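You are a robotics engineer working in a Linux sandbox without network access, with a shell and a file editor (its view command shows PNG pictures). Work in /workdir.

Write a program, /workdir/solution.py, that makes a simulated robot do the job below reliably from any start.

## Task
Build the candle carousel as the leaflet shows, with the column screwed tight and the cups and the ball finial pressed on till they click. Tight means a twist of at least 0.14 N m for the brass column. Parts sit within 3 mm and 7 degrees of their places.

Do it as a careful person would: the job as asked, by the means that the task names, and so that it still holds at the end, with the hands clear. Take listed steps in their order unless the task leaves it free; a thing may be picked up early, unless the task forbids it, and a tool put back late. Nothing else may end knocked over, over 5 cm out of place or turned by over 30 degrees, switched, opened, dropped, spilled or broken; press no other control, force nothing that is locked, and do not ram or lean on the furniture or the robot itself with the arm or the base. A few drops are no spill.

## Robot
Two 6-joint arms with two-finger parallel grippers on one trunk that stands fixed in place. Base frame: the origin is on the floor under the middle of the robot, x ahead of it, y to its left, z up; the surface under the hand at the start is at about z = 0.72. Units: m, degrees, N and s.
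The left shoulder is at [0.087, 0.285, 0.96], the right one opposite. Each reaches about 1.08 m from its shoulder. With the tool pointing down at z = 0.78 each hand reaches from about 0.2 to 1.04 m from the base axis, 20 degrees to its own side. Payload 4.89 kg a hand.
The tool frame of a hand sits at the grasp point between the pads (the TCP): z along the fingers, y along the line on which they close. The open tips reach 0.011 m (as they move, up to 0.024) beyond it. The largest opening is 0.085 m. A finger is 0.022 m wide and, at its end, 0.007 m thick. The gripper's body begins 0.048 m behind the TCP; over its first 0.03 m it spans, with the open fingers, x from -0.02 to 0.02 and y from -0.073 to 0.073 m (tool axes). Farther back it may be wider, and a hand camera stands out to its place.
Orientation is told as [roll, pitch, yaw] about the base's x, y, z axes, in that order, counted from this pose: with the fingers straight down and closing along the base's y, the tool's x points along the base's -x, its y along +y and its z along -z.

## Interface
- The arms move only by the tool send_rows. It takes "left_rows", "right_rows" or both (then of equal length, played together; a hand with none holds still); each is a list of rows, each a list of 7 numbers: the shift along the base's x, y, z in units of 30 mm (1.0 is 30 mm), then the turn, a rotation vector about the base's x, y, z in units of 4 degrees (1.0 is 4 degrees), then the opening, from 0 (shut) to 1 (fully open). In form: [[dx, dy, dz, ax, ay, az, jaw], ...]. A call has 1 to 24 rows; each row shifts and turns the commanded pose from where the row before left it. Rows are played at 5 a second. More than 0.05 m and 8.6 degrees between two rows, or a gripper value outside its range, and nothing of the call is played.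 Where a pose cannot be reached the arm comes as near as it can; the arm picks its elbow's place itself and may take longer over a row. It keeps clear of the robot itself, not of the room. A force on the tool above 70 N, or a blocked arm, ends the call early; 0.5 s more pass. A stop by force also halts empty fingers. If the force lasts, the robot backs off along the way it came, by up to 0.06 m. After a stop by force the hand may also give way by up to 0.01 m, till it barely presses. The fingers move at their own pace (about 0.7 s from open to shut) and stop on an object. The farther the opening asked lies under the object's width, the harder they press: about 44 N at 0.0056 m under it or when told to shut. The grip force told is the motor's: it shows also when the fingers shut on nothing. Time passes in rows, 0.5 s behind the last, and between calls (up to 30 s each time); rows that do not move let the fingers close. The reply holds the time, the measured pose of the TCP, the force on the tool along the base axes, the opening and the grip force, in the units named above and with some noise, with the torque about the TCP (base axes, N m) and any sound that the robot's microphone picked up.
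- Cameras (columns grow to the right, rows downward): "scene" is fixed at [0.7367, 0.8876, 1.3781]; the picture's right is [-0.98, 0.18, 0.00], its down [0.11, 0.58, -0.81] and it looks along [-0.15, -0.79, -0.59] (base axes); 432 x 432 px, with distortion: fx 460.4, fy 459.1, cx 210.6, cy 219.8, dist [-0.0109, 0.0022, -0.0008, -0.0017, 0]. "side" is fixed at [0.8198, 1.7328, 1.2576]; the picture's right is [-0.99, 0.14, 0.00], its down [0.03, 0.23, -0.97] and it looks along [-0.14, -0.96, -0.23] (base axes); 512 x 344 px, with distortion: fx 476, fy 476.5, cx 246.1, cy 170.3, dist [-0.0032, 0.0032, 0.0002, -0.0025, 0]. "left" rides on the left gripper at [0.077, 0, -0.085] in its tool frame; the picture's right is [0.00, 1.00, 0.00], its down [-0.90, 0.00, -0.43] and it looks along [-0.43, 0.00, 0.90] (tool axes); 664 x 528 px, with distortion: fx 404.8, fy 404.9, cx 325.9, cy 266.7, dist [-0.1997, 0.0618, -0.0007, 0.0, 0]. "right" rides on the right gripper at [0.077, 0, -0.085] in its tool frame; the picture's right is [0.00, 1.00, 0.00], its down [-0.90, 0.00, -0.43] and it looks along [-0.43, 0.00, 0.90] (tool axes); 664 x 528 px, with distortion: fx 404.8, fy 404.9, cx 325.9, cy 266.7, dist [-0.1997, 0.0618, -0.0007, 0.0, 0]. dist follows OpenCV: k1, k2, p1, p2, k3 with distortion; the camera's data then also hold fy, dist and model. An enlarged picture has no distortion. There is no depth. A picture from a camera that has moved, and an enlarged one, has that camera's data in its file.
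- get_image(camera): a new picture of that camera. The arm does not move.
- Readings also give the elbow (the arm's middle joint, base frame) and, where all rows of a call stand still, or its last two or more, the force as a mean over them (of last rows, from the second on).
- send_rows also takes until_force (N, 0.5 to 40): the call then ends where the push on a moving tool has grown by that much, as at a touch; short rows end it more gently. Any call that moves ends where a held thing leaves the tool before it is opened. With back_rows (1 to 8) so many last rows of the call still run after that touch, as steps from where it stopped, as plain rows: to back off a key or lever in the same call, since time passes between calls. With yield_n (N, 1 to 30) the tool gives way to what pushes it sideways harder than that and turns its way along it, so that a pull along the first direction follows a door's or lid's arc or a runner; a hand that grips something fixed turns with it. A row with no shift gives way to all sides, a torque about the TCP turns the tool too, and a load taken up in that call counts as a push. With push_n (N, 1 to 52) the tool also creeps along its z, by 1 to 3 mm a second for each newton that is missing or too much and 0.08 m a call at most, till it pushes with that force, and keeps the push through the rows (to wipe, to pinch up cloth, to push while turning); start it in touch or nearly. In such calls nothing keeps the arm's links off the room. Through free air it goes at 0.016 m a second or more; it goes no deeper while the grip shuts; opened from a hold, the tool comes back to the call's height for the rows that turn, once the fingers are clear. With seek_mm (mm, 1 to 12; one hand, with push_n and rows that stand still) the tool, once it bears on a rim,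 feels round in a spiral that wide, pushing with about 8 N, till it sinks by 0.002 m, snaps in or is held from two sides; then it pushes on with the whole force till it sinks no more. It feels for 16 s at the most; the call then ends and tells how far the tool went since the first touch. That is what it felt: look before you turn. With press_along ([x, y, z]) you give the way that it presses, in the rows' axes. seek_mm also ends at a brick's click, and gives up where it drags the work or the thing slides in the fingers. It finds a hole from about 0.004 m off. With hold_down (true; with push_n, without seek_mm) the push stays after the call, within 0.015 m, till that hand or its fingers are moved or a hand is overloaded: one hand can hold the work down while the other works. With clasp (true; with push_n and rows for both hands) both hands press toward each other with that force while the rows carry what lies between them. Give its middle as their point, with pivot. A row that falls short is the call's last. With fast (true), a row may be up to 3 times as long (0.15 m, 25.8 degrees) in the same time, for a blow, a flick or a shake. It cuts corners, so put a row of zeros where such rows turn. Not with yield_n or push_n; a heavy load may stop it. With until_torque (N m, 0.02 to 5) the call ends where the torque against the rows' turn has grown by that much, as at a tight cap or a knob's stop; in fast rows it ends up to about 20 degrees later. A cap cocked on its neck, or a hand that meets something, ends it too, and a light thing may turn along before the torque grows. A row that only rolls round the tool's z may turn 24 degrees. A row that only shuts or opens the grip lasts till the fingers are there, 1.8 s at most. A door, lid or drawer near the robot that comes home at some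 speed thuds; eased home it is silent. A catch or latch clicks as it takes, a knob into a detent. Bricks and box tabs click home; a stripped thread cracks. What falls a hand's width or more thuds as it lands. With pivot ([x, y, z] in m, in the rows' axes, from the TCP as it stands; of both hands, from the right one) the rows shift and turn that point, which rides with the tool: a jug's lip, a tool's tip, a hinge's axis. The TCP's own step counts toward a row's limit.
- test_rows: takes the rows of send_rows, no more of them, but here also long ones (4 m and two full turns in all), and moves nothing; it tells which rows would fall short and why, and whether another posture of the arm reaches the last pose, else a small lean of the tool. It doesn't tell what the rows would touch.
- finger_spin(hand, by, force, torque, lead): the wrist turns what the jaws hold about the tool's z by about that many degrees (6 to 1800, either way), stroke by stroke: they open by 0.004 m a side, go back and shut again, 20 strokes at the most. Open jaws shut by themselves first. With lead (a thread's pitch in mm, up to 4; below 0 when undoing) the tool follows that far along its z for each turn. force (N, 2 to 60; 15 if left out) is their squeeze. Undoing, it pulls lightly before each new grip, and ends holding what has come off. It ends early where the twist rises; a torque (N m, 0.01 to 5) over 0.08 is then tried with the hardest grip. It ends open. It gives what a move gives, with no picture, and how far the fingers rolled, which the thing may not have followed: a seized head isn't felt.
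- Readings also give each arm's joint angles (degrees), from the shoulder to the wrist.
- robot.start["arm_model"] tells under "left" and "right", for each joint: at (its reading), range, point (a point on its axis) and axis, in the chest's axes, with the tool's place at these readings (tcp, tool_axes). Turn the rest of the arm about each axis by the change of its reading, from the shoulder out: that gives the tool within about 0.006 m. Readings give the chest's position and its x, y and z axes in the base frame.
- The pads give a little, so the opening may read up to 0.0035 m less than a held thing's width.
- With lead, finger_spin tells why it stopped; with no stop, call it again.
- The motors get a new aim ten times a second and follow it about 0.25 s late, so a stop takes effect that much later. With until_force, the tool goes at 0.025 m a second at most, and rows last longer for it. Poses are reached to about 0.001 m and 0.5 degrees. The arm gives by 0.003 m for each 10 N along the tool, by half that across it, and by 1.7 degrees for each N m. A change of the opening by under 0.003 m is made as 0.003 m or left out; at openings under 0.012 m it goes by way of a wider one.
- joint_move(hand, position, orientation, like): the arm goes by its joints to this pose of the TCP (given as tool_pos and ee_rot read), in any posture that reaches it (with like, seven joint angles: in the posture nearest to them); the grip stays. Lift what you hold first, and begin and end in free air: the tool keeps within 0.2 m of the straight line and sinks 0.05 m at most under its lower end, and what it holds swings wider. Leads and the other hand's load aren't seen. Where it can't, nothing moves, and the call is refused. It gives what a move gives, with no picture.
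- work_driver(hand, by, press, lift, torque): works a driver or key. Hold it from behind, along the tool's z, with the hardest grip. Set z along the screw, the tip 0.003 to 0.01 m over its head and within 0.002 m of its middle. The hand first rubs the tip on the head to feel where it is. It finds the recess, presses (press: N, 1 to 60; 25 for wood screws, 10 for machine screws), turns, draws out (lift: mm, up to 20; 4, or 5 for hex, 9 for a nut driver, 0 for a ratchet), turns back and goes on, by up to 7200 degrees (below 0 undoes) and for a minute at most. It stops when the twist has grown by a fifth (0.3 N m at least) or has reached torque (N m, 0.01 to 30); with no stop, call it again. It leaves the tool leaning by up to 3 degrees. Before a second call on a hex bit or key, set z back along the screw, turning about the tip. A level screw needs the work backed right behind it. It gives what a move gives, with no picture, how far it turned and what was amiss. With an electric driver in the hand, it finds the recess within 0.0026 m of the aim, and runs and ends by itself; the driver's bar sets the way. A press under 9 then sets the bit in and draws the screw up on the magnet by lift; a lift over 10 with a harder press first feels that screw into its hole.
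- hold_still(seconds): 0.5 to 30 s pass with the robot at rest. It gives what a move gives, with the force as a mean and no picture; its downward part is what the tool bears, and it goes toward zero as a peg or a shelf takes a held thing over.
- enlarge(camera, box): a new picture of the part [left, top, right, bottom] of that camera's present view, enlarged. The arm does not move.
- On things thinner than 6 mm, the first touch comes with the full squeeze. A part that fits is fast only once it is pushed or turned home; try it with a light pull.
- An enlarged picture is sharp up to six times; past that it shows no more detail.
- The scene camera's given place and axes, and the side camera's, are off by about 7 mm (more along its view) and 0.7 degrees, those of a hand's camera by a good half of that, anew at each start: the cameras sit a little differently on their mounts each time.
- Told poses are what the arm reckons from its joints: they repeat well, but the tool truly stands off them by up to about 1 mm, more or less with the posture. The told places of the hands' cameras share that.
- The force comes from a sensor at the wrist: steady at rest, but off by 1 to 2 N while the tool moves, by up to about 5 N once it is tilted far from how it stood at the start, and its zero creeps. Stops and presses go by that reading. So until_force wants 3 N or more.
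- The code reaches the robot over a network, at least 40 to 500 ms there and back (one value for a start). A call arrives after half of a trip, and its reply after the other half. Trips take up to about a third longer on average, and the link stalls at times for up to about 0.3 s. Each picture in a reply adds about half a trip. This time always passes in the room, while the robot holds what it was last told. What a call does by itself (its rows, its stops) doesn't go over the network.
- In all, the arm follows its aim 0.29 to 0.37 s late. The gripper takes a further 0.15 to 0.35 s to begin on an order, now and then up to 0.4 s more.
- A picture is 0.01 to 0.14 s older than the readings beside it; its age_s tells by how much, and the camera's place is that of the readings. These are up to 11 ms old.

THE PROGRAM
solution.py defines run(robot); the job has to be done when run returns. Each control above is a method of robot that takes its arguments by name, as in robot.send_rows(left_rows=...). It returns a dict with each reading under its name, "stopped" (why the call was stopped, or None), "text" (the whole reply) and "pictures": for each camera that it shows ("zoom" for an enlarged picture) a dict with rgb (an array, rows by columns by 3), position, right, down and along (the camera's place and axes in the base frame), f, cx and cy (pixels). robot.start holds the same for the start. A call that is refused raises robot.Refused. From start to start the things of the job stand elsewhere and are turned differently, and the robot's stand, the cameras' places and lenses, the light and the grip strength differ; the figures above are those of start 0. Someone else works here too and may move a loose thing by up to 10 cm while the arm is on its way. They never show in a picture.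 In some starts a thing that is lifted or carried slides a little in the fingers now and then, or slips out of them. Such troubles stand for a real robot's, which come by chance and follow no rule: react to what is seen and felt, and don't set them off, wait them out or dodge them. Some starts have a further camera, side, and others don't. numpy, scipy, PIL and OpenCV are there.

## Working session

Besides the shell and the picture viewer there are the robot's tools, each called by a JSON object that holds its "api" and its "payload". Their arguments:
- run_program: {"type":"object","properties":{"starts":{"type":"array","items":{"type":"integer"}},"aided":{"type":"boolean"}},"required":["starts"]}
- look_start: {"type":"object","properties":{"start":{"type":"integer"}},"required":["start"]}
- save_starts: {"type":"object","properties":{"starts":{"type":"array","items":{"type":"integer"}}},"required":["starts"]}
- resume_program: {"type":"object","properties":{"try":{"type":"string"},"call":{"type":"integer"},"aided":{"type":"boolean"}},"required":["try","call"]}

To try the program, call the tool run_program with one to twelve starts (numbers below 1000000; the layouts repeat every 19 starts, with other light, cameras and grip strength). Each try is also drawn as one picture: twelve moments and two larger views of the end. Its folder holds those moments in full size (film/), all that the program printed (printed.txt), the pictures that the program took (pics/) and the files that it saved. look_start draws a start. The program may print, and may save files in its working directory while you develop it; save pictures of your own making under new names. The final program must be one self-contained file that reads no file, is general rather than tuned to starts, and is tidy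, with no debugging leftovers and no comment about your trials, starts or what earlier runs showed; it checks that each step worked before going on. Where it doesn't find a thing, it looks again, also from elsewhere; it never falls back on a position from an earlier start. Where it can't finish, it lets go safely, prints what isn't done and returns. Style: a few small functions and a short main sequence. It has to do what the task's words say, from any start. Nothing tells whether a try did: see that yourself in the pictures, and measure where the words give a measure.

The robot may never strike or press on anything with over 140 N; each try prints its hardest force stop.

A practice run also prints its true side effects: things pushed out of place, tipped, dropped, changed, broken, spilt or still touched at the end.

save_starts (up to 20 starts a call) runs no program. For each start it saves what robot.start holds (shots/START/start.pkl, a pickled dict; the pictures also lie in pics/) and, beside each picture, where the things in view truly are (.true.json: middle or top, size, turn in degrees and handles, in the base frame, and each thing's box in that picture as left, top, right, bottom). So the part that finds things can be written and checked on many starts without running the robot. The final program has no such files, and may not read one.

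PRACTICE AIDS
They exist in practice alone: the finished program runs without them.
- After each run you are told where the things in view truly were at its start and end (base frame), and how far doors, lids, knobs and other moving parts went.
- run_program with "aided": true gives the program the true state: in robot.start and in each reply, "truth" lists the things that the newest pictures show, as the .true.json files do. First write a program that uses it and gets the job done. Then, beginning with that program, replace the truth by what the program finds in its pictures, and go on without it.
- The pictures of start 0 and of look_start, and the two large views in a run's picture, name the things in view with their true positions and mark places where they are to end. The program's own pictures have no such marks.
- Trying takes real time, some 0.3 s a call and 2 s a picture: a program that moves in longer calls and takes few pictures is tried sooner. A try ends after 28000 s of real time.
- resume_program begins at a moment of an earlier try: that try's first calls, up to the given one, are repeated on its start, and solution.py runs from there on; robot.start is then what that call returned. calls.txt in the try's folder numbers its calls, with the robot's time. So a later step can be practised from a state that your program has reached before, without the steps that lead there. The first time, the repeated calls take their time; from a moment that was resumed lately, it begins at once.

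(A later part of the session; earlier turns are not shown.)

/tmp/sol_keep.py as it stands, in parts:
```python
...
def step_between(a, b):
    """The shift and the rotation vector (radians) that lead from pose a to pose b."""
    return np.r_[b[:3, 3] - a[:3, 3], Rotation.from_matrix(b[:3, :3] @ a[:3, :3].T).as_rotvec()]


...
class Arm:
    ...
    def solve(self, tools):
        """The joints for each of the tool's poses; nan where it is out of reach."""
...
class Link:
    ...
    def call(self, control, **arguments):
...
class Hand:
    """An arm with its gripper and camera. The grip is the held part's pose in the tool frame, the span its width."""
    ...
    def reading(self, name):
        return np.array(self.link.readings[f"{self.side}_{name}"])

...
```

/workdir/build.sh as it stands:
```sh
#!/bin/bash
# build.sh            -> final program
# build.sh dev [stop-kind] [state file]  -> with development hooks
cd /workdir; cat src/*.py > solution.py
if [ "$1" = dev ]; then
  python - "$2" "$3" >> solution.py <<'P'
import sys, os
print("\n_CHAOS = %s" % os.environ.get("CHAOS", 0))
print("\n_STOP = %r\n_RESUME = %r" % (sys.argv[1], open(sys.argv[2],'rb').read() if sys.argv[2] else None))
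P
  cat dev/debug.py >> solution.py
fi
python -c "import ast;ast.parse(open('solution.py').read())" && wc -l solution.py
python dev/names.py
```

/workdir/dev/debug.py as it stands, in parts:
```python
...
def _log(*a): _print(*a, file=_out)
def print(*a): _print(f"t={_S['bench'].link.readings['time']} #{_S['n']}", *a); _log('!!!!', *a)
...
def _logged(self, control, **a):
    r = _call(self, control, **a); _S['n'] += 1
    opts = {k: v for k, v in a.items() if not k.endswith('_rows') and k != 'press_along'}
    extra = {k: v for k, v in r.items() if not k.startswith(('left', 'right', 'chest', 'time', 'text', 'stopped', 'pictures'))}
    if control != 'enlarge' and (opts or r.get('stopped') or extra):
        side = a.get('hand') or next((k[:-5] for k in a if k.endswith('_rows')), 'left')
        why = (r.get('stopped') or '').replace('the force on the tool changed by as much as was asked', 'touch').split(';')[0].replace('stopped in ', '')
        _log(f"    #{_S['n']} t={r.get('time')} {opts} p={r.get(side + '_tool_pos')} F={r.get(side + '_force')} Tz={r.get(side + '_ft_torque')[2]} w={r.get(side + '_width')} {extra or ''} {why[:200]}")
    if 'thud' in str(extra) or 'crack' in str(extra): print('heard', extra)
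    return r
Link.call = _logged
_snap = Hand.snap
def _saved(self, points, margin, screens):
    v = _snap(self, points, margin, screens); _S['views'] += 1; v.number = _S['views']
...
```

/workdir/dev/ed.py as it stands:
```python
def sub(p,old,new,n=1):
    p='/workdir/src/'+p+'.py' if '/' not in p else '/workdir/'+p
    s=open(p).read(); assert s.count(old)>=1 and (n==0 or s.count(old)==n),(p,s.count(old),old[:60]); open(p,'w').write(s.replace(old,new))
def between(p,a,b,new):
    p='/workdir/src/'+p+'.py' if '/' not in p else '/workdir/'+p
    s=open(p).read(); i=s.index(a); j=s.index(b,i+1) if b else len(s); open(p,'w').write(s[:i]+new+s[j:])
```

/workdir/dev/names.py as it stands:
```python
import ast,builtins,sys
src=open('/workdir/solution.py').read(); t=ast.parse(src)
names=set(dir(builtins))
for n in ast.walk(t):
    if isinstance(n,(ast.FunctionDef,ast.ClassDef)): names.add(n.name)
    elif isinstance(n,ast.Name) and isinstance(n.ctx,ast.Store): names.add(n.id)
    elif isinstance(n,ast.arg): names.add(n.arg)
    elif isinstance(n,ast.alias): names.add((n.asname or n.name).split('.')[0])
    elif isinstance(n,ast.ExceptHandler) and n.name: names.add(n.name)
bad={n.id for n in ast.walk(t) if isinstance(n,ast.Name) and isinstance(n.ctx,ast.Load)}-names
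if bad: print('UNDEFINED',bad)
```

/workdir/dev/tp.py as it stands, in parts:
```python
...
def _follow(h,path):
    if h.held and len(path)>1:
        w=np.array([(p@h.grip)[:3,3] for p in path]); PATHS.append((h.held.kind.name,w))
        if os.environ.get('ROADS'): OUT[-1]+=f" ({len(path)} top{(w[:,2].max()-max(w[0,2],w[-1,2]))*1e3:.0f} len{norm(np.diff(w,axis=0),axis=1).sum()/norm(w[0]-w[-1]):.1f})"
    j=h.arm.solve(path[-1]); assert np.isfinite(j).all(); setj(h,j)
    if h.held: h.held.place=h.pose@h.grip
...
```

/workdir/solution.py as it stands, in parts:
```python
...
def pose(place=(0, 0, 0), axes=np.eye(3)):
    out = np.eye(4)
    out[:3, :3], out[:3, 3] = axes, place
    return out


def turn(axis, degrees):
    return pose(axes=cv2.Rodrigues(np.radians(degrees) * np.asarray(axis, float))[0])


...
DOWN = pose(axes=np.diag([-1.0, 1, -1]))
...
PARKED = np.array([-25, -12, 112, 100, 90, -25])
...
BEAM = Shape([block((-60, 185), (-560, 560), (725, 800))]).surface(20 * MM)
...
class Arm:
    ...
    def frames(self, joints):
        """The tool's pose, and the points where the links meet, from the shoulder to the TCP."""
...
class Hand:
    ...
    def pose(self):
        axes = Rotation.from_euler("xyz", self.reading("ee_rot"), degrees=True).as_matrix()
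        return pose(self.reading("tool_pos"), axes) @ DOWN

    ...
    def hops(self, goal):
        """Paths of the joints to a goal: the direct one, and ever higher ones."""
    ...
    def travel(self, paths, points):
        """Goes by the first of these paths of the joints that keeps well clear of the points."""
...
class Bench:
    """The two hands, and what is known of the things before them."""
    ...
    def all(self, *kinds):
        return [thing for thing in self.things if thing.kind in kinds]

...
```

{"api": "run_program", "payload": {"starts": [49,50,51,52,53,54,55,56,66,67]}}

```text
start 49: the program ran to its end; ended at 1880 s after 842 calls; force stops 0; side effects: none; picture: runs/025_start49/film.png
truly, at the start (base frame, m): carousel base middle [0.7, -0.032, 0.737], turned 45.0 degrees; chime candle middle [0.981, 0.134, 0.771], turned -135.0 degrees; chime candle middle [0.942, 0.095, 0.771], turned -135.0 degrees; chime candle middle [0.902, 0.055, 0.771], turned -135.0 degrees; chime candle middle [0.863, 0.016, 0.771], turned -135.0 degrees; fan hub middle [0.916, 0.316, 0.729], turned 62.0 degrees; fan vane middle [0.547, -0.09, 0.731], turned -121.0 degrees; fan vane middle [0.473, -0.169, 0.752], turned -45.0 degrees; fan vane middle [0.429, -0.213, 0.752], turned -45.0 degrees; fan vane middle [0.451, -0.354, 0.727], turned -157.0 degrees; fan vane middle [0.615, -0.181, 0.731], turned 72.0 degrees; fan vane middle [0.4, -0.316, 0.727], turned 17.0 degrees; brass column middle [0.872, 0.235, 0.812], turned -135.0 degrees; candle cup middle [0.938, 0.177, 0.743], turned -165.0 degrees; candle cup middle [0.893, 0.144, 0.743], turned -135.0 degrees; candle cup middle [0.853, 0.104, 0.743], turned -135.0 degrees
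truly, at the end (base frame, m): carousel base middle [0.701, -0.031, 0.737], turned 44.0 degrees; chime candle middle [0.758, -0.032, 0.794], turned 118.0 degrees; chime candle middle [0.702, 0.025, 0.794], turned -170.0 degrees; chime candle middle [0.645, -0.03, 0.794], turned -107.0 degrees; chime candle middle [0.7, -0.088, 0.794], turned -122.0 degrees; fan hub middle [0.701, -0.032, 0.884], turned 43.0 degrees; fan vane middle [0.659, -0.071, 0.895], turned -137.0 degrees; fan vane middle [0.743, 0.007, 0.895], turned 43.0 degrees; fan vane middle [0.646, -0.015, 0.895], turned 163.0 degrees; fan vane middle [0.689, 0.024, 0.895], turned 103.0 degrees; fan vane middle [0.713, -0.088, 0.895], turned -77.0 degrees; fan vane middle [0.756, -0.049, 0.895], turned -17.0 degrees; brass column middle [0.701, -0.031, 0.824], turned -142.0 degrees; candle cup middle [0.7, -0.088, 0.755], turned -165.0 degrees; candle cup middle [0.758, -0.032, 0.755], turned -166.0 degrees; candle cup middle [0.645, -0.031, 0.755], turned -133.0 degrees
t=274.6 #121 Trouble: the fingers missed the cup.
t=835.0 #411 Trouble: the vane does not go into its seat.
t=864.4 #428 insert vane calls 11
t=915.2 #454 Trouble: the left arm was stopped on its way: stopped in row 4 (left hand): the held thing left the tool; the commanded pose is now the measured one.
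t=1026.6 #484 Trouble: the left arm was stopped on its way: stopped in row 4 (left hand): the held thing left the tool; the commanded pose is now the measured one.
t=1327.2 #623 Trouble: the vane does not go into its seat.
t=1462.6 #710 Trouble: the vane does not go into its seat.
t=1583.8 #747 heard {'heard': 'thud'}
t=1583.8 #747 Trouble: the right arm was stopped on its way: stopped in row 9 (right hand): the held thing left the tool; the commanded pose is now the measured one.
t=1879.5 #842 The carousel is built.

start 50: the program ran to its end; ended at 776 s after 390 calls; force stops 1, the hardest at 83 N; side effects: spin finial is still touched; picture: runs/025_start50/film.png
truly, at the start (base frame, m): carousel base middle [0.677, 0.012, 0.737], turned 136.0 degrees; chime candle middle [0.981, 0.205, 0.771], turned -135.0 degrees; chime candle middle [0.942, 0.166, 0.771], turned -135.0 degrees; chime candle middle [0.902, 0.126, 0.771], turned -135.0 degrees; chime candle middle [0.863, 0.086, 0.771], turned -135.0 degrees; fan hub middle [0.922, 0.382, 0.729], turned 5.0 degrees; fan vane middle [0.579, 0.086, 0.727], turned 36.0 degrees; fan vane middle [0.473, -0.098, 0.752], turned -45.0 degrees; fan vane middle [0.429, -0.142, 0.752], turned -45.0 degrees; fan vane middle [0.596, -0.133, 0.752], turned -45.0 degrees; fan vane middle [0.552, -0.177, 0.752], turned -45.0 degrees; fan vane middle [0.508, -0.221, 0.752], turned -45.0 degrees; brass column middle [0.872, 0.306, 0.812], turned -135.0 degrees; candle cup middle [0.979, 0.288, 0.736], turned 87.0 degrees; candle cup middle [0.914, 0.198, 0.743], turned -159.0 degrees; candle cup middle [0.836, 0.22, 0.743], turned -128.0 degrees
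truly, at the end (base frame, m): carousel base middle [0.717, 0.046, 0.737], turned 176.0 degrees; chime candle middle [0.68, 0.088, 0.794], turned -119.0 degrees; chime candle middle [0.76, 0.083, 0.794], turned 25.0 degrees; chime candle middle [0.755, 0.003, 0.794], turned -49.0 degrees; chime candle middle [0.675, 0.008, 0.794], turned -66.0 degrees; fan hub middle [0.922, 0.382, 0.729], turned 5.0 degrees; fan vane middle [0.579, 0.086, 0.727], turned 36.0 degrees; fan vane middle [0.473, -0.098, 0.752], turned -45.0 degrees; fan vane middle [0.429, -0.142, 0.752], turned -45.0 degrees; fan vane middle [0.596, -0.133, 0.752], turned -45.0 degrees; fan vane middle [0.552, -0.177, 0.752], turned -45.0 degrees; fan vane middle [0.508, -0.221, 0.752], turned -45.0 degrees; brass column middle [0.717, 0.046, 0.824], turned -129.0 degrees; candle cup middle [0.675, 0.008, 0.755], turned 55.0 degrees; candle cup middle [0.755, 0.003, 0.755], turned 154.0 degrees; candle cup middle [0.68, 0.088, 0.755], turned -86.0 degrees
t=95.0 #31 Trouble: the left arm was stopped on its way: stopped in row 4 (left hand): the held thing left the tool; the commanded pose is now the measured one.
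t=594.9 #287 Trouble: the left arm was stopped on its way: it fell short.
t=722.6 #372 Trouble: the finial does not go into its seat.
t=727.8 #375 Trouble: the base is not in sight.
t=736.8 #378 Trouble: the base is not in sight.
t=744.9 #381 Trouble: the base is not in sight.
t=753.1 #384 Trouble: the base is not in sight.
t=761.1 #387 Trouble: the base is not in sight.
t=775.5 #390 Not done: 1 x hub, 6 x vane, 1 x finial.

start 51: the program ran to its end; ended at 1113 s after 486 calls; force stops 0; side effects: none; picture: runs/025_start51/film.png
truly, at the start (base frame, m): carousel base middle [0.637, -0.162, 0.737], turned -131.0 degrees; chime candle middle [0.946, 0.028, 0.771], turned -135.0 degrees; chime candle middle [0.907, -0.011, 0.771], turned -135.0 degrees; chime candle middle [0.867, -0.051, 0.771], turned -135.0 degrees; chime candle middle [0.827, -0.09, 0.771], turned -135.0 degrees; fan hub middle [0.779, 0.171, 0.729], turned 155.0 degrees; fan vane middle [0.482, -0.231, 0.752], turned -45.0 degrees; fan vane middle [0.438, -0.275, 0.752], turned -45.0 degrees; fan vane middle [0.394, -0.319, 0.752], turned -45.0 degrees; fan vane middle [0.561, -0.31, 0.752], turned -45.0 degrees; fan vane middle [0.517, -0.354, 0.752], turned -45.0 degrees; fan vane middle [0.365, -0.383, 0.727], turned 123.0 degrees; brass column middle [0.836, 0.13, 0.812], turned -135.0 degrees; candle cup middle [0.897, 0.077, 0.743], turned -135.0 degrees; candle cup middle [0.858, 0.038, 0.743], turned -135.0 degrees; candle cup middle [0.829, -0.006, 0.743], turned -25.0 degrees
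truly, at the end (base frame, m): carousel base middle [0.638, -0.164, 0.737], turned -131.0 degrees; chime candle middle [0.694, -0.16, 0.794], turned 138.0 degrees; chime candle middle [0.641, -0.22, 0.794], turned -72.0 degrees; chime candle middle [0.634, -0.107, 0.794], turned -161.0 degrees; chime candle middle [0.581, -0.167, 0.794], turned -176.0 degrees; fan hub middle [0.638, -0.163, 0.884], turned 127.0 degrees; fan vane middle [0.672, -0.209, 0.895], turned -53.0 degrees; fan vane middle [0.581, -0.17, 0.895], turned -173.0 degrees; fan vane middle [0.695, -0.157, 0.895], turned 7.0 degrees; fan vane middle [0.66, -0.111, 0.895], turned 67.0 degrees; fan vane middle [0.615, -0.216, 0.895], turned -113.0 degrees; fan vane middle [0.365, -0.383, 0.727], turned 123.0 degrees; brass column middle [0.638, -0.164, 0.824], turned -169.0 degrees; candle cup middle [0.634, -0.107, 0.755], turned -177.0 degrees; candle cup middle [0.694, -0.16, 0.755], turned -162.0 degrees; candle cup middle [0.641, -0.22, 0.755], turned -67.0 degrees
t=315.6 #145 Trouble: the fingers missed the cup.
t=785.9 #378 Trouble: the left arm has no free way.
t=842.2 #396 Trouble: the left arm has no free way.
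t=894.6 #414 Trouble: the left arm has no free way.
t=951.5 #432 Trouble: the left arm has no free way.
t=1005.4 #450 Trouble: the left arm has no free way.
t=1060.8 #468 Trouble: the left arm has no free way.
t=1113.2 #486 Trouble: the left arm has no free way.
t=1113.2 #486 Not done: 1 x vane, 1 x finial.

start 52: the program ran to its end; ended at 1207 s after 624 calls; force stops 0; side effects: none; picture: runs/025_start52/film.png
truly, at the start (base frame, m): carousel base middle [0.626, 0.073, 0.737], turned -130.0 degrees; chime candle middle [0.946, 0.24, 0.771], turned -135.0 degrees; chime candle middle [0.907, 0.201, 0.771], turned -135.0 degrees; chime candle middle [0.867, 0.161, 0.771], turned -135.0 degrees; chime candle middle [0.827, 0.122, 0.771], turned -135.0 degrees; fan hub middle [0.969, 0.357, 0.729], turned -51.0 degrees; fan vane middle [0.481, -0.019, 0.752], turned -45.0 degrees; fan vane middle [0.438, -0.063, 0.752], turned -45.0 degrees; fan vane middle [0.394, -0.107, 0.752], turned -45.0 degrees; fan vane middle [0.561, -0.098, 0.752], turned -45.0 degrees; fan vane middle [0.517, -0.142, 0.752], turned -45.0 degrees; fan vane middle [0.372, -0.191, 0.727], turned -69.0 degrees; brass column middle [0.837, 0.342, 0.812], turned -135.0 degrees; candle cup middle [0.897, 0.289, 0.743], turned -135.0 degrees; candle cup middle [0.878, 0.233, 0.743], turned -157.0 degrees; candle cup middle [0.817, 0.252, 0.743], turned -40.0 degrees
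truly, at the end (base frame, m): carousel base middle [0.627, 0.073, 0.737], turned -128.0 degrees; chime candle middle [0.571, 0.066, 0.794], turned -174.0 degrees; chime candle middle [0.633, 0.017, 0.794], turned 141.0 degrees; chime candle middle [0.62, 0.129, 0.794], turned -98.0 degrees; chime candle middle [0.683, 0.079, 0.794], turned -128.0 degrees; fan hub middle [0.627, 0.073, 0.884], turned -38.0 degrees; fan vane middle [0.672, 0.038, 0.895], turned -38.0 degrees; fan vane middle [0.635, 0.13, 0.895], turned 82.0 degrees; fan vane middle [0.574, 0.051, 0.895], turned -158.0 degrees; fan vane middle [0.619, 0.016, 0.895], turned -98.0 degrees; fan vane middle [0.68, 0.095, 0.895], turned 22.0 degrees; fan vane middle [0.582, 0.108, 0.895], turned 142.0 degrees; brass column middle [0.627, 0.073, 0.824], turned -169.0 degrees; candle cup middle [0.683, 0.079, 0.755], turned -173.0 degrees; candle cup middle [0.571, 0.066, 0.755], turned 120.0 degrees; candle cup middle [0.633, 0.017, 0.755], turned -108.0 degrees
t=696.0 #379 Trouble: the vane does not go into its seat.
t=816.0 #466 Trouble: the vane does not go into its seat.
t=889.5 #493 Trouble: the vane is no longer where it was.
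t=1206.9 #624 The carousel is built.

start 53: the program ran to its end; ended at 867 s after 403 calls; force stops 0; side effects: none; picture: runs/025_start53/film.png
truly, at the start (base frame, m): carousel base middle [0.573, -0.078, 0.737], turned -135.0 degrees; chime candle middle [0.875, 0.099, 0.771], turned -135.0 degrees; chime candle middle [0.836, 0.06, 0.771], turned -135.0 degrees; chime candle middle [0.796, 0.02, 0.771], turned -135.0 degrees; chime candle middle [0.757, -0.02, 0.771], turned -135.0 degrees; fan hub middle [0.694, 0.164, 0.737], turned -136.0 degrees; fan vane middle [0.411, -0.16, 0.752], turned -45.0 degrees; fan vane middle [0.367, -0.204, 0.752], turned -45.0 degrees; fan vane middle [0.323, -0.248, 0.752], turned -45.0 degrees; fan vane middle [0.509, -0.22, 0.731], turned 15.0 degrees; fan vane middle [0.394, -0.34, 0.731], turned -142.0 degrees; fan vane middle [0.277, -0.348, 0.727], turned 41.0 degrees; brass column middle [0.766, 0.2, 0.812], turned -135.0 degrees; candle cup middle [0.824, 0.186, 0.743], turned -155.0 degrees; candle cup middle [0.787, 0.108, 0.743], turned -135.0 degrees; candle cup middle [0.747, 0.069, 0.743], turned -135.0 degrees
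truly, at the end (base frame, m): carousel base middle [0.572, -0.078, 0.737], turned -139.0 degrees; chime candle middle [0.515, -0.074, 0.794], turned -139.0 degrees; chime candle middle [0.568, -0.134, 0.794], turned -169.0 degrees; chime candle middle [0.628, -0.082, 0.794], turned -154.0 degrees; chime candle middle [0.576, -0.022, 0.794], turned -124.0 degrees; fan hub middle [0.572, -0.078, 0.884], turned -138.0 degrees; fan vane middle [0.626, -0.096, 0.895], turned -18.0 degrees; fan vane middle [0.529, -0.116, 0.895], turned -138.0 degrees; fan vane middle [0.56, -0.022, 0.895], turned 102.0 degrees; fan vane middle [0.615, -0.04, 0.894], turned 41.0 degrees; fan vane middle [0.394, -0.34, 0.731], turned -142.0 degrees; fan vane middle [0.277, -0.348, 0.727], turned 41.0 degrees; brass column middle [0.572, -0.078, 0.824], turned 179.0 degrees; candle cup middle [0.628, -0.082, 0.755], turned -161.0 degrees; candle cup middle [0.568, -0.134, 0.755], turned 146.0 degrees; candle cup middle [0.576, -0.021, 0.755], turned -150.0 degrees
t=616.9 #310 Trouble: the left arm was stopped on its way: stopped in row 15 (left hand): the held thing left the tool; the commanded pose is now the measured one.
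t=791.9 #368 Trouble: the left arm was stopped on its way: it fell short.
t=847.9 #387 Trouble: the left arm was stopped on its way: it fell short.
t=851.4 #390 Trouble: the left arm was stopped on its way: it fell short.
t=855.1 #393 Trouble: the left arm was stopped on its way: it fell short.
t=858.6 #396 Trouble: the left arm was stopped on its way: it fell short.
t=862.2 #399 Trouble: the left arm was stopped on its way: it fell short.
t=865.8 #402 Trouble: the left arm was stopped on its way: it fell short.
t=866.9 #403 Not done: 2 x vane, 1 x finial.

start 54: the program ran to its end; ended at 1363 s after 575 calls; force stops 0; side effects: none; picture: runs/025_start54/film.png
truly, at the start (base frame, m): carousel base middle [0.815, -0.011, 0.737], turned -97.0 degrees; chime candle middle [0.899, 0.339, 0.771], turned -90.0 degrees; chime candle middle [0.899, 0.283, 0.771], turned -90.0 degrees; chime candle middle [0.899, 0.227, 0.771], turned -90.0 degrees; chime candle middle [0.899, 0.171, 0.771], turned -90.0 degrees; fan hub middle [0.776, 0.409, 0.729], turned 111.0 degrees; fan vane middle [0.754, -0.173, 0.752], turned 0.0 degrees; fan vane middle [0.754, -0.235, 0.752], turned 0.0 degrees; fan vane middle [0.754, -0.297, 0.752], turned 0.0 degrees; fan vane middle [0.866, -0.173, 0.752], turned 0.0 degrees; fan vane middle [0.866, -0.235, 0.752], turned 0.0 degrees; fan vane middle [0.774, -0.395, 0.727], turned 105.0 degrees; brass column middle [0.75, 0.333, 0.812], turned -90.0 degrees; candle cup middle [0.83, 0.339, 0.743], turned -90.0 degrees; candle cup middle [0.83, 0.283, 0.743], turned -90.0 degrees; candle cup middle [0.83, 0.227, 0.743], turned -90.0 degrees
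truly, at the end (base frame, m): carousel base middle [0.816, -0.011, 0.737], turned -93.0 degrees; chime candle middle [0.854, -0.053, 0.794], turned -18.0 degrees; chime candle middle [0.858, 0.027, 0.794], turned -108.0 degrees; chime candle middle [0.779, 0.031, 0.794], turned -109.0 degrees; chime candle middle [0.774, -0.049, 0.794], turned -123.0 degrees; fan hub middle [0.816, -0.011, 0.884], turned 58.0 degrees; fan vane middle [0.873, -0.013, 0.895], turned -2.0 degrees; fan vane middle [0.789, 0.04, 0.895], turned 118.0 degrees; fan vane middle [0.759, -0.009, 0.895], turned 178.0 degrees; fan vane middle [0.786, -0.06, 0.895], turned -122.0 degrees; fan vane middle [0.843, -0.061, 0.895], turned -62.0 degrees; fan vane middle [0.846, 0.038, 0.895], turned 58.0 degrees; brass column middle [0.816, -0.011, 0.824], turned -85.0 degrees; candle cup middle [0.858, 0.027, 0.755], turned -138.0 degrees; candle cup middle [0.774, -0.049, 0.755], turned -124.0 degrees; candle cup middle [0.778, 0.031, 0.755], turned -127.0 degrees
t=814.0 #381 Trouble: the column is no longer where it was.
t=832.0 #388 Trouble: the column is no longer where it was.
t=954.2 #429 Trouble: the column is no longer where it was.
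t=1065.8 #467 Trouble: the column is no longer where it was.
t=1188.2 #511 Trouble: the column is no longer where it was.
t=1362.5 #575 The carousel is built.

start 55: the program ran to its end; ended at 1309 s after 638 calls; force stops 0; side effects: none; picture: runs/025_start55/film.png
truly, at the start (base frame, m): carousel base middle [0.679, -0.047, 0.737], turned -136.0 degrees; chime candle middle [0.981, 0.134, 0.771], turned -135.0 degrees; chime candle middle [0.942, 0.095, 0.771], turned -135.0 degrees; chime candle middle [0.902, 0.055, 0.771], turned -135.0 degrees; chime candle middle [0.863, 0.016, 0.771], turned -135.0 degrees; fan hub middle [0.844, 0.319, 0.729], turned 118.0 degrees; fan vane middle [0.519, -0.045, 0.731], turned 29.0 degrees; fan vane middle [0.473, -0.169, 0.752], turned -45.0 degrees; fan vane middle [0.429, -0.213, 0.752], turned -45.0 degrees; fan vane middle [0.596, -0.204, 0.752], turned -45.0 degrees; fan vane middle [0.552, -0.248, 0.752], turned -45.0 degrees; fan vane middle [0.368, -0.258, 0.727], turned 99.0 degrees; brass column middle [0.872, 0.235, 0.812], turned -135.0 degrees; candle cup middle [0.968, 0.212, 0.735], turned 43.0 degrees; candle cup middle [0.893, 0.144, 0.743], turned -135.0 degrees; candle cup middle [0.853, 0.104, 0.743], turned -135.0 degrees
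truly, at the end (base frame, m): carousel base middle [0.681, -0.048, 0.737], turned -135.0 degrees; chime candle middle [0.737, -0.048, 0.794], turned 120.0 degrees; chime candle middle [0.681, 0.009, 0.794], turned -166.0 degrees; chime candle middle [0.624, -0.048, 0.794], turned -106.0 degrees; chime candle middle [0.68, -0.105, 0.794], turned -120.0 degrees; fan hub middle [0.681, -0.048, 0.884], turned 106.0 degrees; fan vane middle [0.665, 0.007, 0.895], turned 106.0 degrees; fan vane middle [0.642, -0.09, 0.895], turned -134.0 degrees; fan vane middle [0.697, -0.103, 0.895], turned -74.0 degrees; fan vane middle [0.737, -0.062, 0.895], turned -14.0 degrees; fan vane middle [0.72, -0.007, 0.895], turned 46.0 degrees; fan vane middle [0.625, -0.035, 0.895], turned 166.0 degrees; brass column middle [0.681, -0.048, 0.824], turned -142.0 degrees; candle cup middle [0.624, -0.048, 0.755], turned -18.0 degrees; candle cup middle [0.681, -0.105, 0.755], turned 149.0 degrees; candle cup middle [0.681, 0.009, 0.755], turned -151.0 degrees
t=731.2 #413 insert vane calls 52
t=760.5 #428 Trouble: the column is no longer where it was.
t=774.7 #434 Trouble: the column is no longer where it was.
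t=872.5 #470 Trouble: the left arm was stopped on its way: stopped in row 14 (left hand): the held thing left the tool; the commanded pose is now the measured one.
t=954.0 #502 Trouble: the column is no longer where it was.
t=1056.3 #541 Trouble: the column is no longer where it was.
t=1159.9 #580 Trouble: the column is no longer where it was.
t=1308.5 #638 The carousel is built.

start 56: the program ran to its end; ended at 1373 s after 622 calls; force stops 0; side effects: none; picture: runs/025_start56/film.png
truly, at the start (base frame, m): carousel base middle [0.663, -0.034, 0.737], turned -133.0 degrees; chime candle middle [0.981, 0.13, 0.771], turned -133.0 degrees; chime candle middle [0.942, 0.089, 0.771], turned -133.0 degrees; chime candle middle [0.904, 0.048, 0.771], turned -133.0 degrees; chime candle middle [0.865, 0.007, 0.771], turned -133.0 degrees; fan hub middle [1.027, 0.238, 0.729], turned -168.0 degrees; fan vane middle [0.353, -0.227, 0.727], turned 131.0 degrees; fan vane middle [0.473, -0.169, 0.752], turned -45.0 degrees; fan vane middle [0.429, -0.213, 0.752], turned -45.0 degrees; fan vane middle [0.596, -0.204, 0.752], turned -45.0 degrees; fan vane middle [0.552, -0.248, 0.752], turned -45.0 degrees; fan vane middle [0.508, -0.292, 0.752], turned -45.0 degrees; brass column middle [0.868, 0.228, 0.812], turned -133.0 degrees; candle cup middle [0.93, 0.177, 0.743], turned -133.0 degrees; candle cup middle [0.912, 0.12, 0.743], turned 91.0 degrees; candle cup middle [0.854, 0.096, 0.743], turned -133.0 degrees
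truly, at the end (base frame, m): carousel base middle [0.664, -0.033, 0.737], turned -128.0 degrees; chime candle middle [0.72, -0.027, 0.794], turned 141.0 degrees; chime candle middle [0.67, -0.089, 0.794], turned -69.0 degrees; chime candle middle [0.657, 0.023, 0.794], turned -174.0 degrees; chime candle middle [0.608, -0.04, 0.794], turned -99.0 degrees; fan hub middle [0.664, -0.033, 0.884], turned -145.0 degrees; fan vane middle [0.353, -0.227, 0.727], turned 131.0 degrees; fan vane middle [0.669, -0.09, 0.895], turned -85.0 degrees; fan vane middle [0.716, -0.057, 0.893], turned -25.0 degrees; fan vane middle [0.834, 0.168, 0.735], turned -68.0 degrees; fan vane middle [0.711, 0.0, 0.894], turned 35.0 degrees; fan vane middle [0.659, 0.024, 0.895], turned 96.0 degrees; brass column middle [0.664, -0.033, 0.824], turned -165.0 degrees; candle cup middle [0.72, -0.027, 0.755], turned 173.0 degrees; candle cup middle [0.608, -0.04, 0.755], turned 98.0 degrees; candle cup middle [0.671, -0.089, 0.755], turned 177.0 degrees
t=550.4 #291 Trouble: the left arm was stopped on its way: it fell short.
t=556.3 #294 Trouble: the vane can't be brought to its place in this grip.
t=757.1 #405 Trouble: the vane does not go into its seat.
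t=763.2 #408 Trouble: the vane can't be brought to its place in this grip.
t=907.3 #460 insert vane calls 8
t=977.6 #494 Trouble: the left arm was stopped on its way: it fell short.
t=1041.9 #515 Trouble: the left arm was stopped on its way: it fell short.
t=1105.9 #536 Trouble: the left arm was stopped on its way: it fell short.
t=1169.3 #557 Trouble: the left arm was stopped on its way: it fell short.
t=1232.7 #578 Trouble: the left arm was stopped on its way: it fell short.
t=1299.8 #599 Trouble: the left arm was stopped on its way: it fell short.
t=1365.5 #620 Trouble: the left arm was stopped on its way: it fell short.
t=1373.2 #622 Not done: 2 x vane, 1 x finial.

start 66: the program ran to its end; ended at 1165 s after 468 calls; force stops 0; side effects: none; picture: runs/025_start66/film.png
truly, at the start (base frame, m): carousel base middle [0.593, 0.018, 0.737], turned 32.0 degrees; chime candle middle [0.911, 0.205, 0.771], turned -135.0 degrees; chime candle middle [0.871, 0.165, 0.771], turned -135.0 degrees; chime candle middle [0.832, 0.126, 0.771], turned -135.0 degrees; chime candle middle [0.792, 0.086, 0.771], turned -135.0 degrees; fan hub middle [0.712, 0.119, 0.737], turned 56.0 degrees; fan vane middle [0.352, -0.262, 0.727], turned -75.0 degrees; fan vane middle [0.402, -0.097, 0.752], turned -45.0 degrees; fan vane middle [0.358, -0.141, 0.752], turned -45.0 degrees; fan vane middle [0.296, -0.151, 0.727], turned 125.0 degrees; fan vane middle [0.481, -0.176, 0.752], turned -45.0 degrees; fan vane middle [0.438, -0.22, 0.752], turned -45.0 degrees; brass column middle [0.801, 0.306, 0.812], turned -135.0 degrees; candle cup middle [0.858, 0.289, 0.743], turned 59.0 degrees; candle cup middle [0.771, 0.254, 0.743], turned -165.0 degrees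; candle cup middle [0.783, 0.175, 0.743], turned -135.0 degrees
truly, at the end (base frame, m): carousel base middle [0.594, 0.017, 0.737], turned 30.0 degrees; chime candle middle [0.539, 0.031, 0.794], turned 164.0 degrees; chime candle middle [0.579, -0.038, 0.794], turned -166.0 degrees; chime candle middle [0.648, 0.003, 0.794], turned 150.0 degrees; chime candle middle [0.608, 0.072, 0.794], turned -120.0 degrees; fan hub middle [0.594, 0.017, 0.884], turned 45.0 degrees; fan vane middle [0.634, 0.058, 0.895], turned 46.0 degrees; fan vane middle [0.553, -0.023, 0.895], turned -135.0 degrees; fan vane middle [0.649, 0.002, 0.895], turned -15.0 degrees; fan vane middle [0.296, -0.151, 0.727], turned 125.0 degrees; fan vane middle [0.609, -0.038, 0.895], turned -75.0 degrees; fan vane middle [0.579, 0.072, 0.895], turned 105.0 degrees; brass column middle [0.594, 0.017, 0.824], turned -157.0 degrees; candle cup middle [0.579, -0.038, 0.755], turned 43.0 degrees; candle cup middle [0.608, 0.072, 0.755], turned 165.0 degrees; candle cup middle [0.648, 0.003, 0.755], turned -148.0 degrees
t=738.2 #340 Trouble: the left arm was stopped on its way: it fell short.
t=811.0 #361 Trouble: the left arm was stopped on its way: it fell short.
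t=880.1 #382 Trouble: the left arm was stopped on its way: it fell short.
t=949.7 #403 Trouble: the left arm was stopped on its way: it fell short.
t=1018.0 #424 Trouble: the left arm was stopped on its way: it fell short.
t=1089.7 #445 Trouble: the left arm was stopped on its way: it fell short.
t=1157.2 #466 Trouble: the left arm was stopped on its way: it fell short.
t=1165.3 #468 Not done: 1 x vane, 1 x finial.

start 67: the program ran to its end; ended at 876 s after 418 calls; force stops 0; side effects: none; picture: runs/025_start67/film.png
truly, at the start (base frame, m): carousel base middle [0.608, -0.13, 0.737], turned -136.0 degrees; chime candle middle [0.911, 0.064, 0.771], turned -135.0 degrees; chime candle middle [0.871, 0.024, 0.771], turned -135.0 degrees; chime candle middle [0.832, -0.015, 0.771], turned -135.0 degrees; chime candle middle [0.792, -0.055, 0.771], turned -135.0 degrees; fan hub middle [0.503, -0.036, 0.729], turned -135.0 degrees; fan vane middle [0.446, -0.196, 0.752], turned -45.0 degrees; fan vane middle [0.402, -0.24, 0.752], turned -45.0 degrees; fan vane middle [0.351, -0.317, 0.731], turned -141.0 degrees; fan vane middle [0.525, -0.275, 0.752], turned -45.0 degrees; fan vane middle [0.482, -0.319, 0.752], turned -45.0 degrees; fan vane middle [0.375, -0.439, 0.727], turned 24.0 degrees; brass column middle [0.801, 0.165, 0.812], turned -135.0 degrees; candle cup middle [0.851, 0.188, 0.735], turned 166.0 degrees; candle cup middle [0.809, 0.093, 0.743], turned -154.0 degrees; candle cup middle [0.783, 0.033, 0.743], turned -135.0 degrees
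truly, at the end (base frame, m): carousel base middle [0.608, -0.13, 0.737], turned -135.0 degrees; chime candle middle [0.552, -0.13, 0.794], turned -105.0 degrees; chime candle middle [0.608, -0.187, 0.794], turned -120.0 degrees; chime candle middle [0.608, -0.074, 0.794], turned -121.0 degrees; chime candle middle [0.665, -0.131, 0.794], turned -134.0 degrees; fan hub middle [0.609, -0.13, 0.884], turned -138.0 degrees; fan vane middle [0.663, -0.148, 0.895], turned -18.0 degrees; fan vane middle [0.597, -0.074, 0.895], turned 102.0 degrees; fan vane middle [0.554, -0.113, 0.895], turned 162.0 degrees; fan vane middle [0.566, -0.169, 0.895], turned -138.0 degrees; fan vane middle [0.621, -0.186, 0.895], turned -78.0 degrees; fan vane middle [0.651, -0.092, 0.895], turned 42.0 degrees; brass column middle [0.608, -0.13, 0.824], turned -141.0 degrees; candle cup middle [0.552, -0.13, 0.755], turned 165.0 degrees; candle cup middle [0.665, -0.131, 0.755], turned -170.0 degrees; candle cup middle [0.608, -0.074, 0.755], turned -149.0 degrees
t=314.1 #148 Trouble: the cup is no longer where it was.
t=876.2 #418 The carousel is built.
```

```bash
cd /workdir; for s in 50 53 56 66 51; do echo "--- $s"; grep -B4 -m2 "fell short\|no free way" runs/025_start$s/log.txt | sed 's/  */ /g' | cut -c1-260; done
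```

```text
--- 50
== hub call 279 t=571.6 cpu=86
 pick finial cost 120 left at [734.1 122.39 730.96] part tilt 82 doubt 0.3 tool tilt 44 hold tilt 40 lean 0 cpu=89
 v63 finial a=0.61 d=[-0.32 0.31 -0.48] r=[ 0.14 0.34 -2.15] at=[755.21 112.52 726.91] 0.0s
 #283 t=582.7 {'until_force': 6} p=[0.7306, 0.1308, 0.7509] F=[2.3, 0.5, 0.7] Tz=-0.18 w=0.0304 
!!!! Trouble: the left arm was stopped on its way: it fell short.
--- 53
 inserted, left [ 0.38 0.83 -0.98] calls 3
 v84 vane a=0.53 d=[-0.7 0.06 -0. ] r=[0.1 0.65 0.17] at=[578.08 -70.35 893.37] 0.0s
== vane call 365 t=779.7 cpu=173
 pick vane cost 78 left at [ 290.2 -332.38 726.36] part tilt 34 doubt 0.3 tool tilt 25 hold tilt 0 lean 10 cpu=175
!!!! Trouble: the left arm was stopped on its way: it fell short.
--
 vane [ 378.28 -354.25 728.5 ] tilt 36 2
 finial [818.83 304.72 730.98] tilt 82 0.3
== vane call 386 t=833.7 cpu=191
 pick vane cost 67 left at [ 290.2 -332.38 726.36] part tilt 34 doubt 0.3 tool tilt 25 hold tilt 0 lean 10 cpu=192
!!!! Trouble: the left arm was stopped on its way: it fell short.
--- 56
 #287 t=544.2 {'until_force': 6} p=[0.686, -0.0423, 0.9341] F=[3.7, -0.3, 11.7] Tz=0.0 w=0.0017 
 #288 t=545.4 {'until_force': 6} p=[0.6846, -0.0429, 0.9331] F=[1.0, -0.6, -1.2] Tz=-0.01 w=0.0017 row 3 (left hand): touch
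 #289 t=547.2 {'push_n': 10} p=[0.6843, -0.0427, 0.9214] F=[-0.6, 0.1, 14.4] Tz=0.0 w=0.0017 
 #290 t=549.0 {'push_n': 10} p=[0.6841, -0.0428, 0.9214] F=[2.0, 0.2, 10.2] Tz=-0.04 w=0.0017 
!!!! Trouble: the left arm was stopped on its way: it fell short.
--
 inserted, left [0.2 0.3 0.35] calls 2
 v102 vane a=0.65 d=[ 0.82 0.18 -0.1 ] r=[-2.13 0.76 -0.19] at=[663.49 -23.5 894.62] 0.0s
== vane call 492 t=966.6 cpu=146
 pick vane cost 64 left at [ 338.07 -212.21 726.34] part tilt 34 doubt 0.3 tool tilt 32 hold tilt 10 lean 0 cpu=147
!!!! Trouble: the left arm was stopped on its way: it fell short.
--- 66
 inserted, left [ 0.28 0.15 -0.22] calls 2
 v76 vane a=0.68 d=[-0.04 0.28 -0.08] r=[-1.62 1.67 0.57] at=[600.26 24.07 894.91] 0.0s
== vane call 338 t=726.9 cpu=88
 pick vane cost 97 left at [ 281.63 -135.4 727.21] part tilt 41 doubt 2 tool tilt 30 hold tilt 10 lean 10 cpu=89
!!!! Trouble: the left arm was stopped on its way: it fell short.
--
 vane [ 281.63 -135.4 727.21] tilt 41 2
 finial [905. 352.89 730.97] tilt 82 0.3
== vane call 359 t=788.7 cpu=108
 pick vane cost 107 left at [ 281.63 -135.4 727.21] part tilt 41 doubt 2 tool tilt 31 hold tilt 0 lean 10 cpu=109
!!!! Trouble: the left arm was stopped on its way: it fell short.
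--- 51
 inserted, left [ 0.03 -0.21 0.39] calls 2
 v86 vane a=0.53 d=[ 0.11 -0.19 0.02] r=[ 0.7 0.14 -0. ] at=[ 633.76 -172.36 893.53] 0.0s
== vane call 377 t=780.6 cpu=106
 pick vane cost 102 left at [ 351.58 -367.63 726.34] part tilt 34 doubt 0.3 tool tilt 34 hold tilt 0 lean 0 cpu=107
!!!! Trouble: the left arm has no free way.
--
 vane [ 351.58 -367.63 726.34] tilt 34 0.3
 finial [836.69 210.68 730.98] tilt 82 0.3
== vane call 395 t=825.8 cpu=126
 pick vane cost 102 left at [ 351.58 -367.63 726.34] part tilt 34 doubt 0.3 tool tilt 34 hold tilt 0 lean 0 cpu=126
!!!! Trouble: the left arm has no free way.
```

```bash
cd /workdir; PYTHONPATH=dev python - <<'P'
from ed import *
sub('dev/debug.py',"_snap = Hand.snap\n","""_follow = Hand.follow
def _followed(self, path):
    try: _follow(self, path)
    except Trouble:
        _log('  follow: joints', self.joints, 'goal', self.arm.solve(path[-1]), 'miss', step_between(self.pose, path[-1]) * ([1e3] * 3 + [57] * 3), 'F', self.reading('force'), [l for l in self.link.readings['text'].split('\\n') if not l.startswith(('left', 'right', 'chest', 'time'))])
        if _STOP == 'follow':
            st = step_between(self.pose, path[-1])
            print(self.link.call('test_rows', **{self.side + '_rows': [[*st[:3] / .03, *np.degrees(st[3:]) / 4, .5]]}))
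            for c in ('scene', 'side'): cv2.imwrite(c + '.png', self.link.call('get_image', camera=c)['pictures'][c]['rgb'][..., ::-1])
            raise SystemExit
        raise
Hand.follow = _followed
_snap = Hand.snap
""")
P
./build.sh dev follow runs/025_start66/state0338.pkl
```

```text
1818 solution.py
```

{"api": "resume_program", "payload": {"try": "025_start66", "call": 338}}

```text
start 66: the program ran to its end; ended at 739 s after 4 calls; force stops 0; side effects: none; picture: runs/026_start66/film.png
truly, at the start (base frame, m): carousel base middle [0.593, 0.018, 0.737], turned 32.0 degrees; chime candle middle [0.911, 0.205, 0.771], turned -135.0 degrees; chime candle middle [0.871, 0.165, 0.771], turned -135.0 degrees; chime candle middle [0.832, 0.126, 0.771], turned -135.0 degrees; chime candle middle [0.792, 0.086, 0.771], turned -135.0 degrees; fan hub middle [0.712, 0.119, 0.737], turned 56.0 degrees; fan vane middle [0.352, -0.262, 0.727], turned -75.0 degrees; fan vane middle [0.402, -0.097, 0.752], turned -45.0 degrees; fan vane middle [0.358, -0.141, 0.752], turned -45.0 degrees; fan vane middle [0.296, -0.151, 0.727], turned 125.0 degrees; fan vane middle [0.481, -0.176, 0.752], turned -45.0 degrees; fan vane middle [0.438, -0.22, 0.752], turned -45.0 degrees; brass column middle [0.801, 0.306, 0.812], turned -135.0 degrees; candle cup middle [0.858, 0.289, 0.743], turned 59.0 degrees; candle cup middle [0.771, 0.254, 0.743], turned -165.0 degrees; candle cup middle [0.783, 0.175, 0.743], turned -135.0 degrees
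truly, at the end (base frame, m): carousel base middle [0.594, 0.017, 0.737], turned 30.0 degrees; chime candle middle [0.539, 0.031, 0.794], turned 164.0 degrees; chime candle middle [0.579, -0.038, 0.794], turned -166.0 degrees; chime candle middle [0.648, 0.003, 0.794], turned 150.0 degrees; chime candle middle [0.608, 0.072, 0.794], turned -120.0 degrees; fan hub middle [0.594, 0.017, 0.884], turned 45.0 degrees; fan vane middle [0.634, 0.058, 0.895], turned 46.0 degrees; fan vane middle [0.553, -0.023, 0.895], turned -135.0 degrees; fan vane middle [0.649, 0.002, 0.895], turned -15.0 degrees; fan vane middle [0.296, -0.151, 0.727], turned 125.0 degrees; fan vane middle [0.609, -0.038, 0.895], turned -75.0 degrees; fan vane middle [0.579, 0.072, 0.895], turned 105.0 degrees; brass column middle [0.594, 0.017, 0.824], turned -157.0 degrees; candle cup middle [0.579, -0.038, 0.755], turned 43.0 degrees; candle cup middle [0.608, 0.072, 0.755], turned 165.0 degrees; candle cup middle [0.648, 0.003, 0.755], turned -148.0 degrees
t=738.3 #341 {'stopped': None, 'text': 'left hand would fall short: row 1 (row 1: the arm would meet the other arm; short by 0.134 m and 1.0 degrees; no clear posture reaches the last pose from here; it does with the tool turned by [-10.0, 11.0, 0.0] degrees about the base axes)', 'left hand would fall short': 'row 1 (row 1: the arm would meet the other arm; short by 0.134 m and 1.0 degrees; no clear posture reaches the last pose from here; it does with the tool turned by [-10.0, 11.0, 0.0] degrees about the base axes)', 'pictures': {}}
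t=738.3 #342 side + '_force')} Tz={r.get(side + '_ft_torque')[2]} w={r.get(side + '_width')} {extra or ''} {why[:200]}")
                                                                                                                ~~~~~~~~~~~~~~~~~~~~~~~~~~^^^
TypeError: 'NoneType' object is not subscriptable
```

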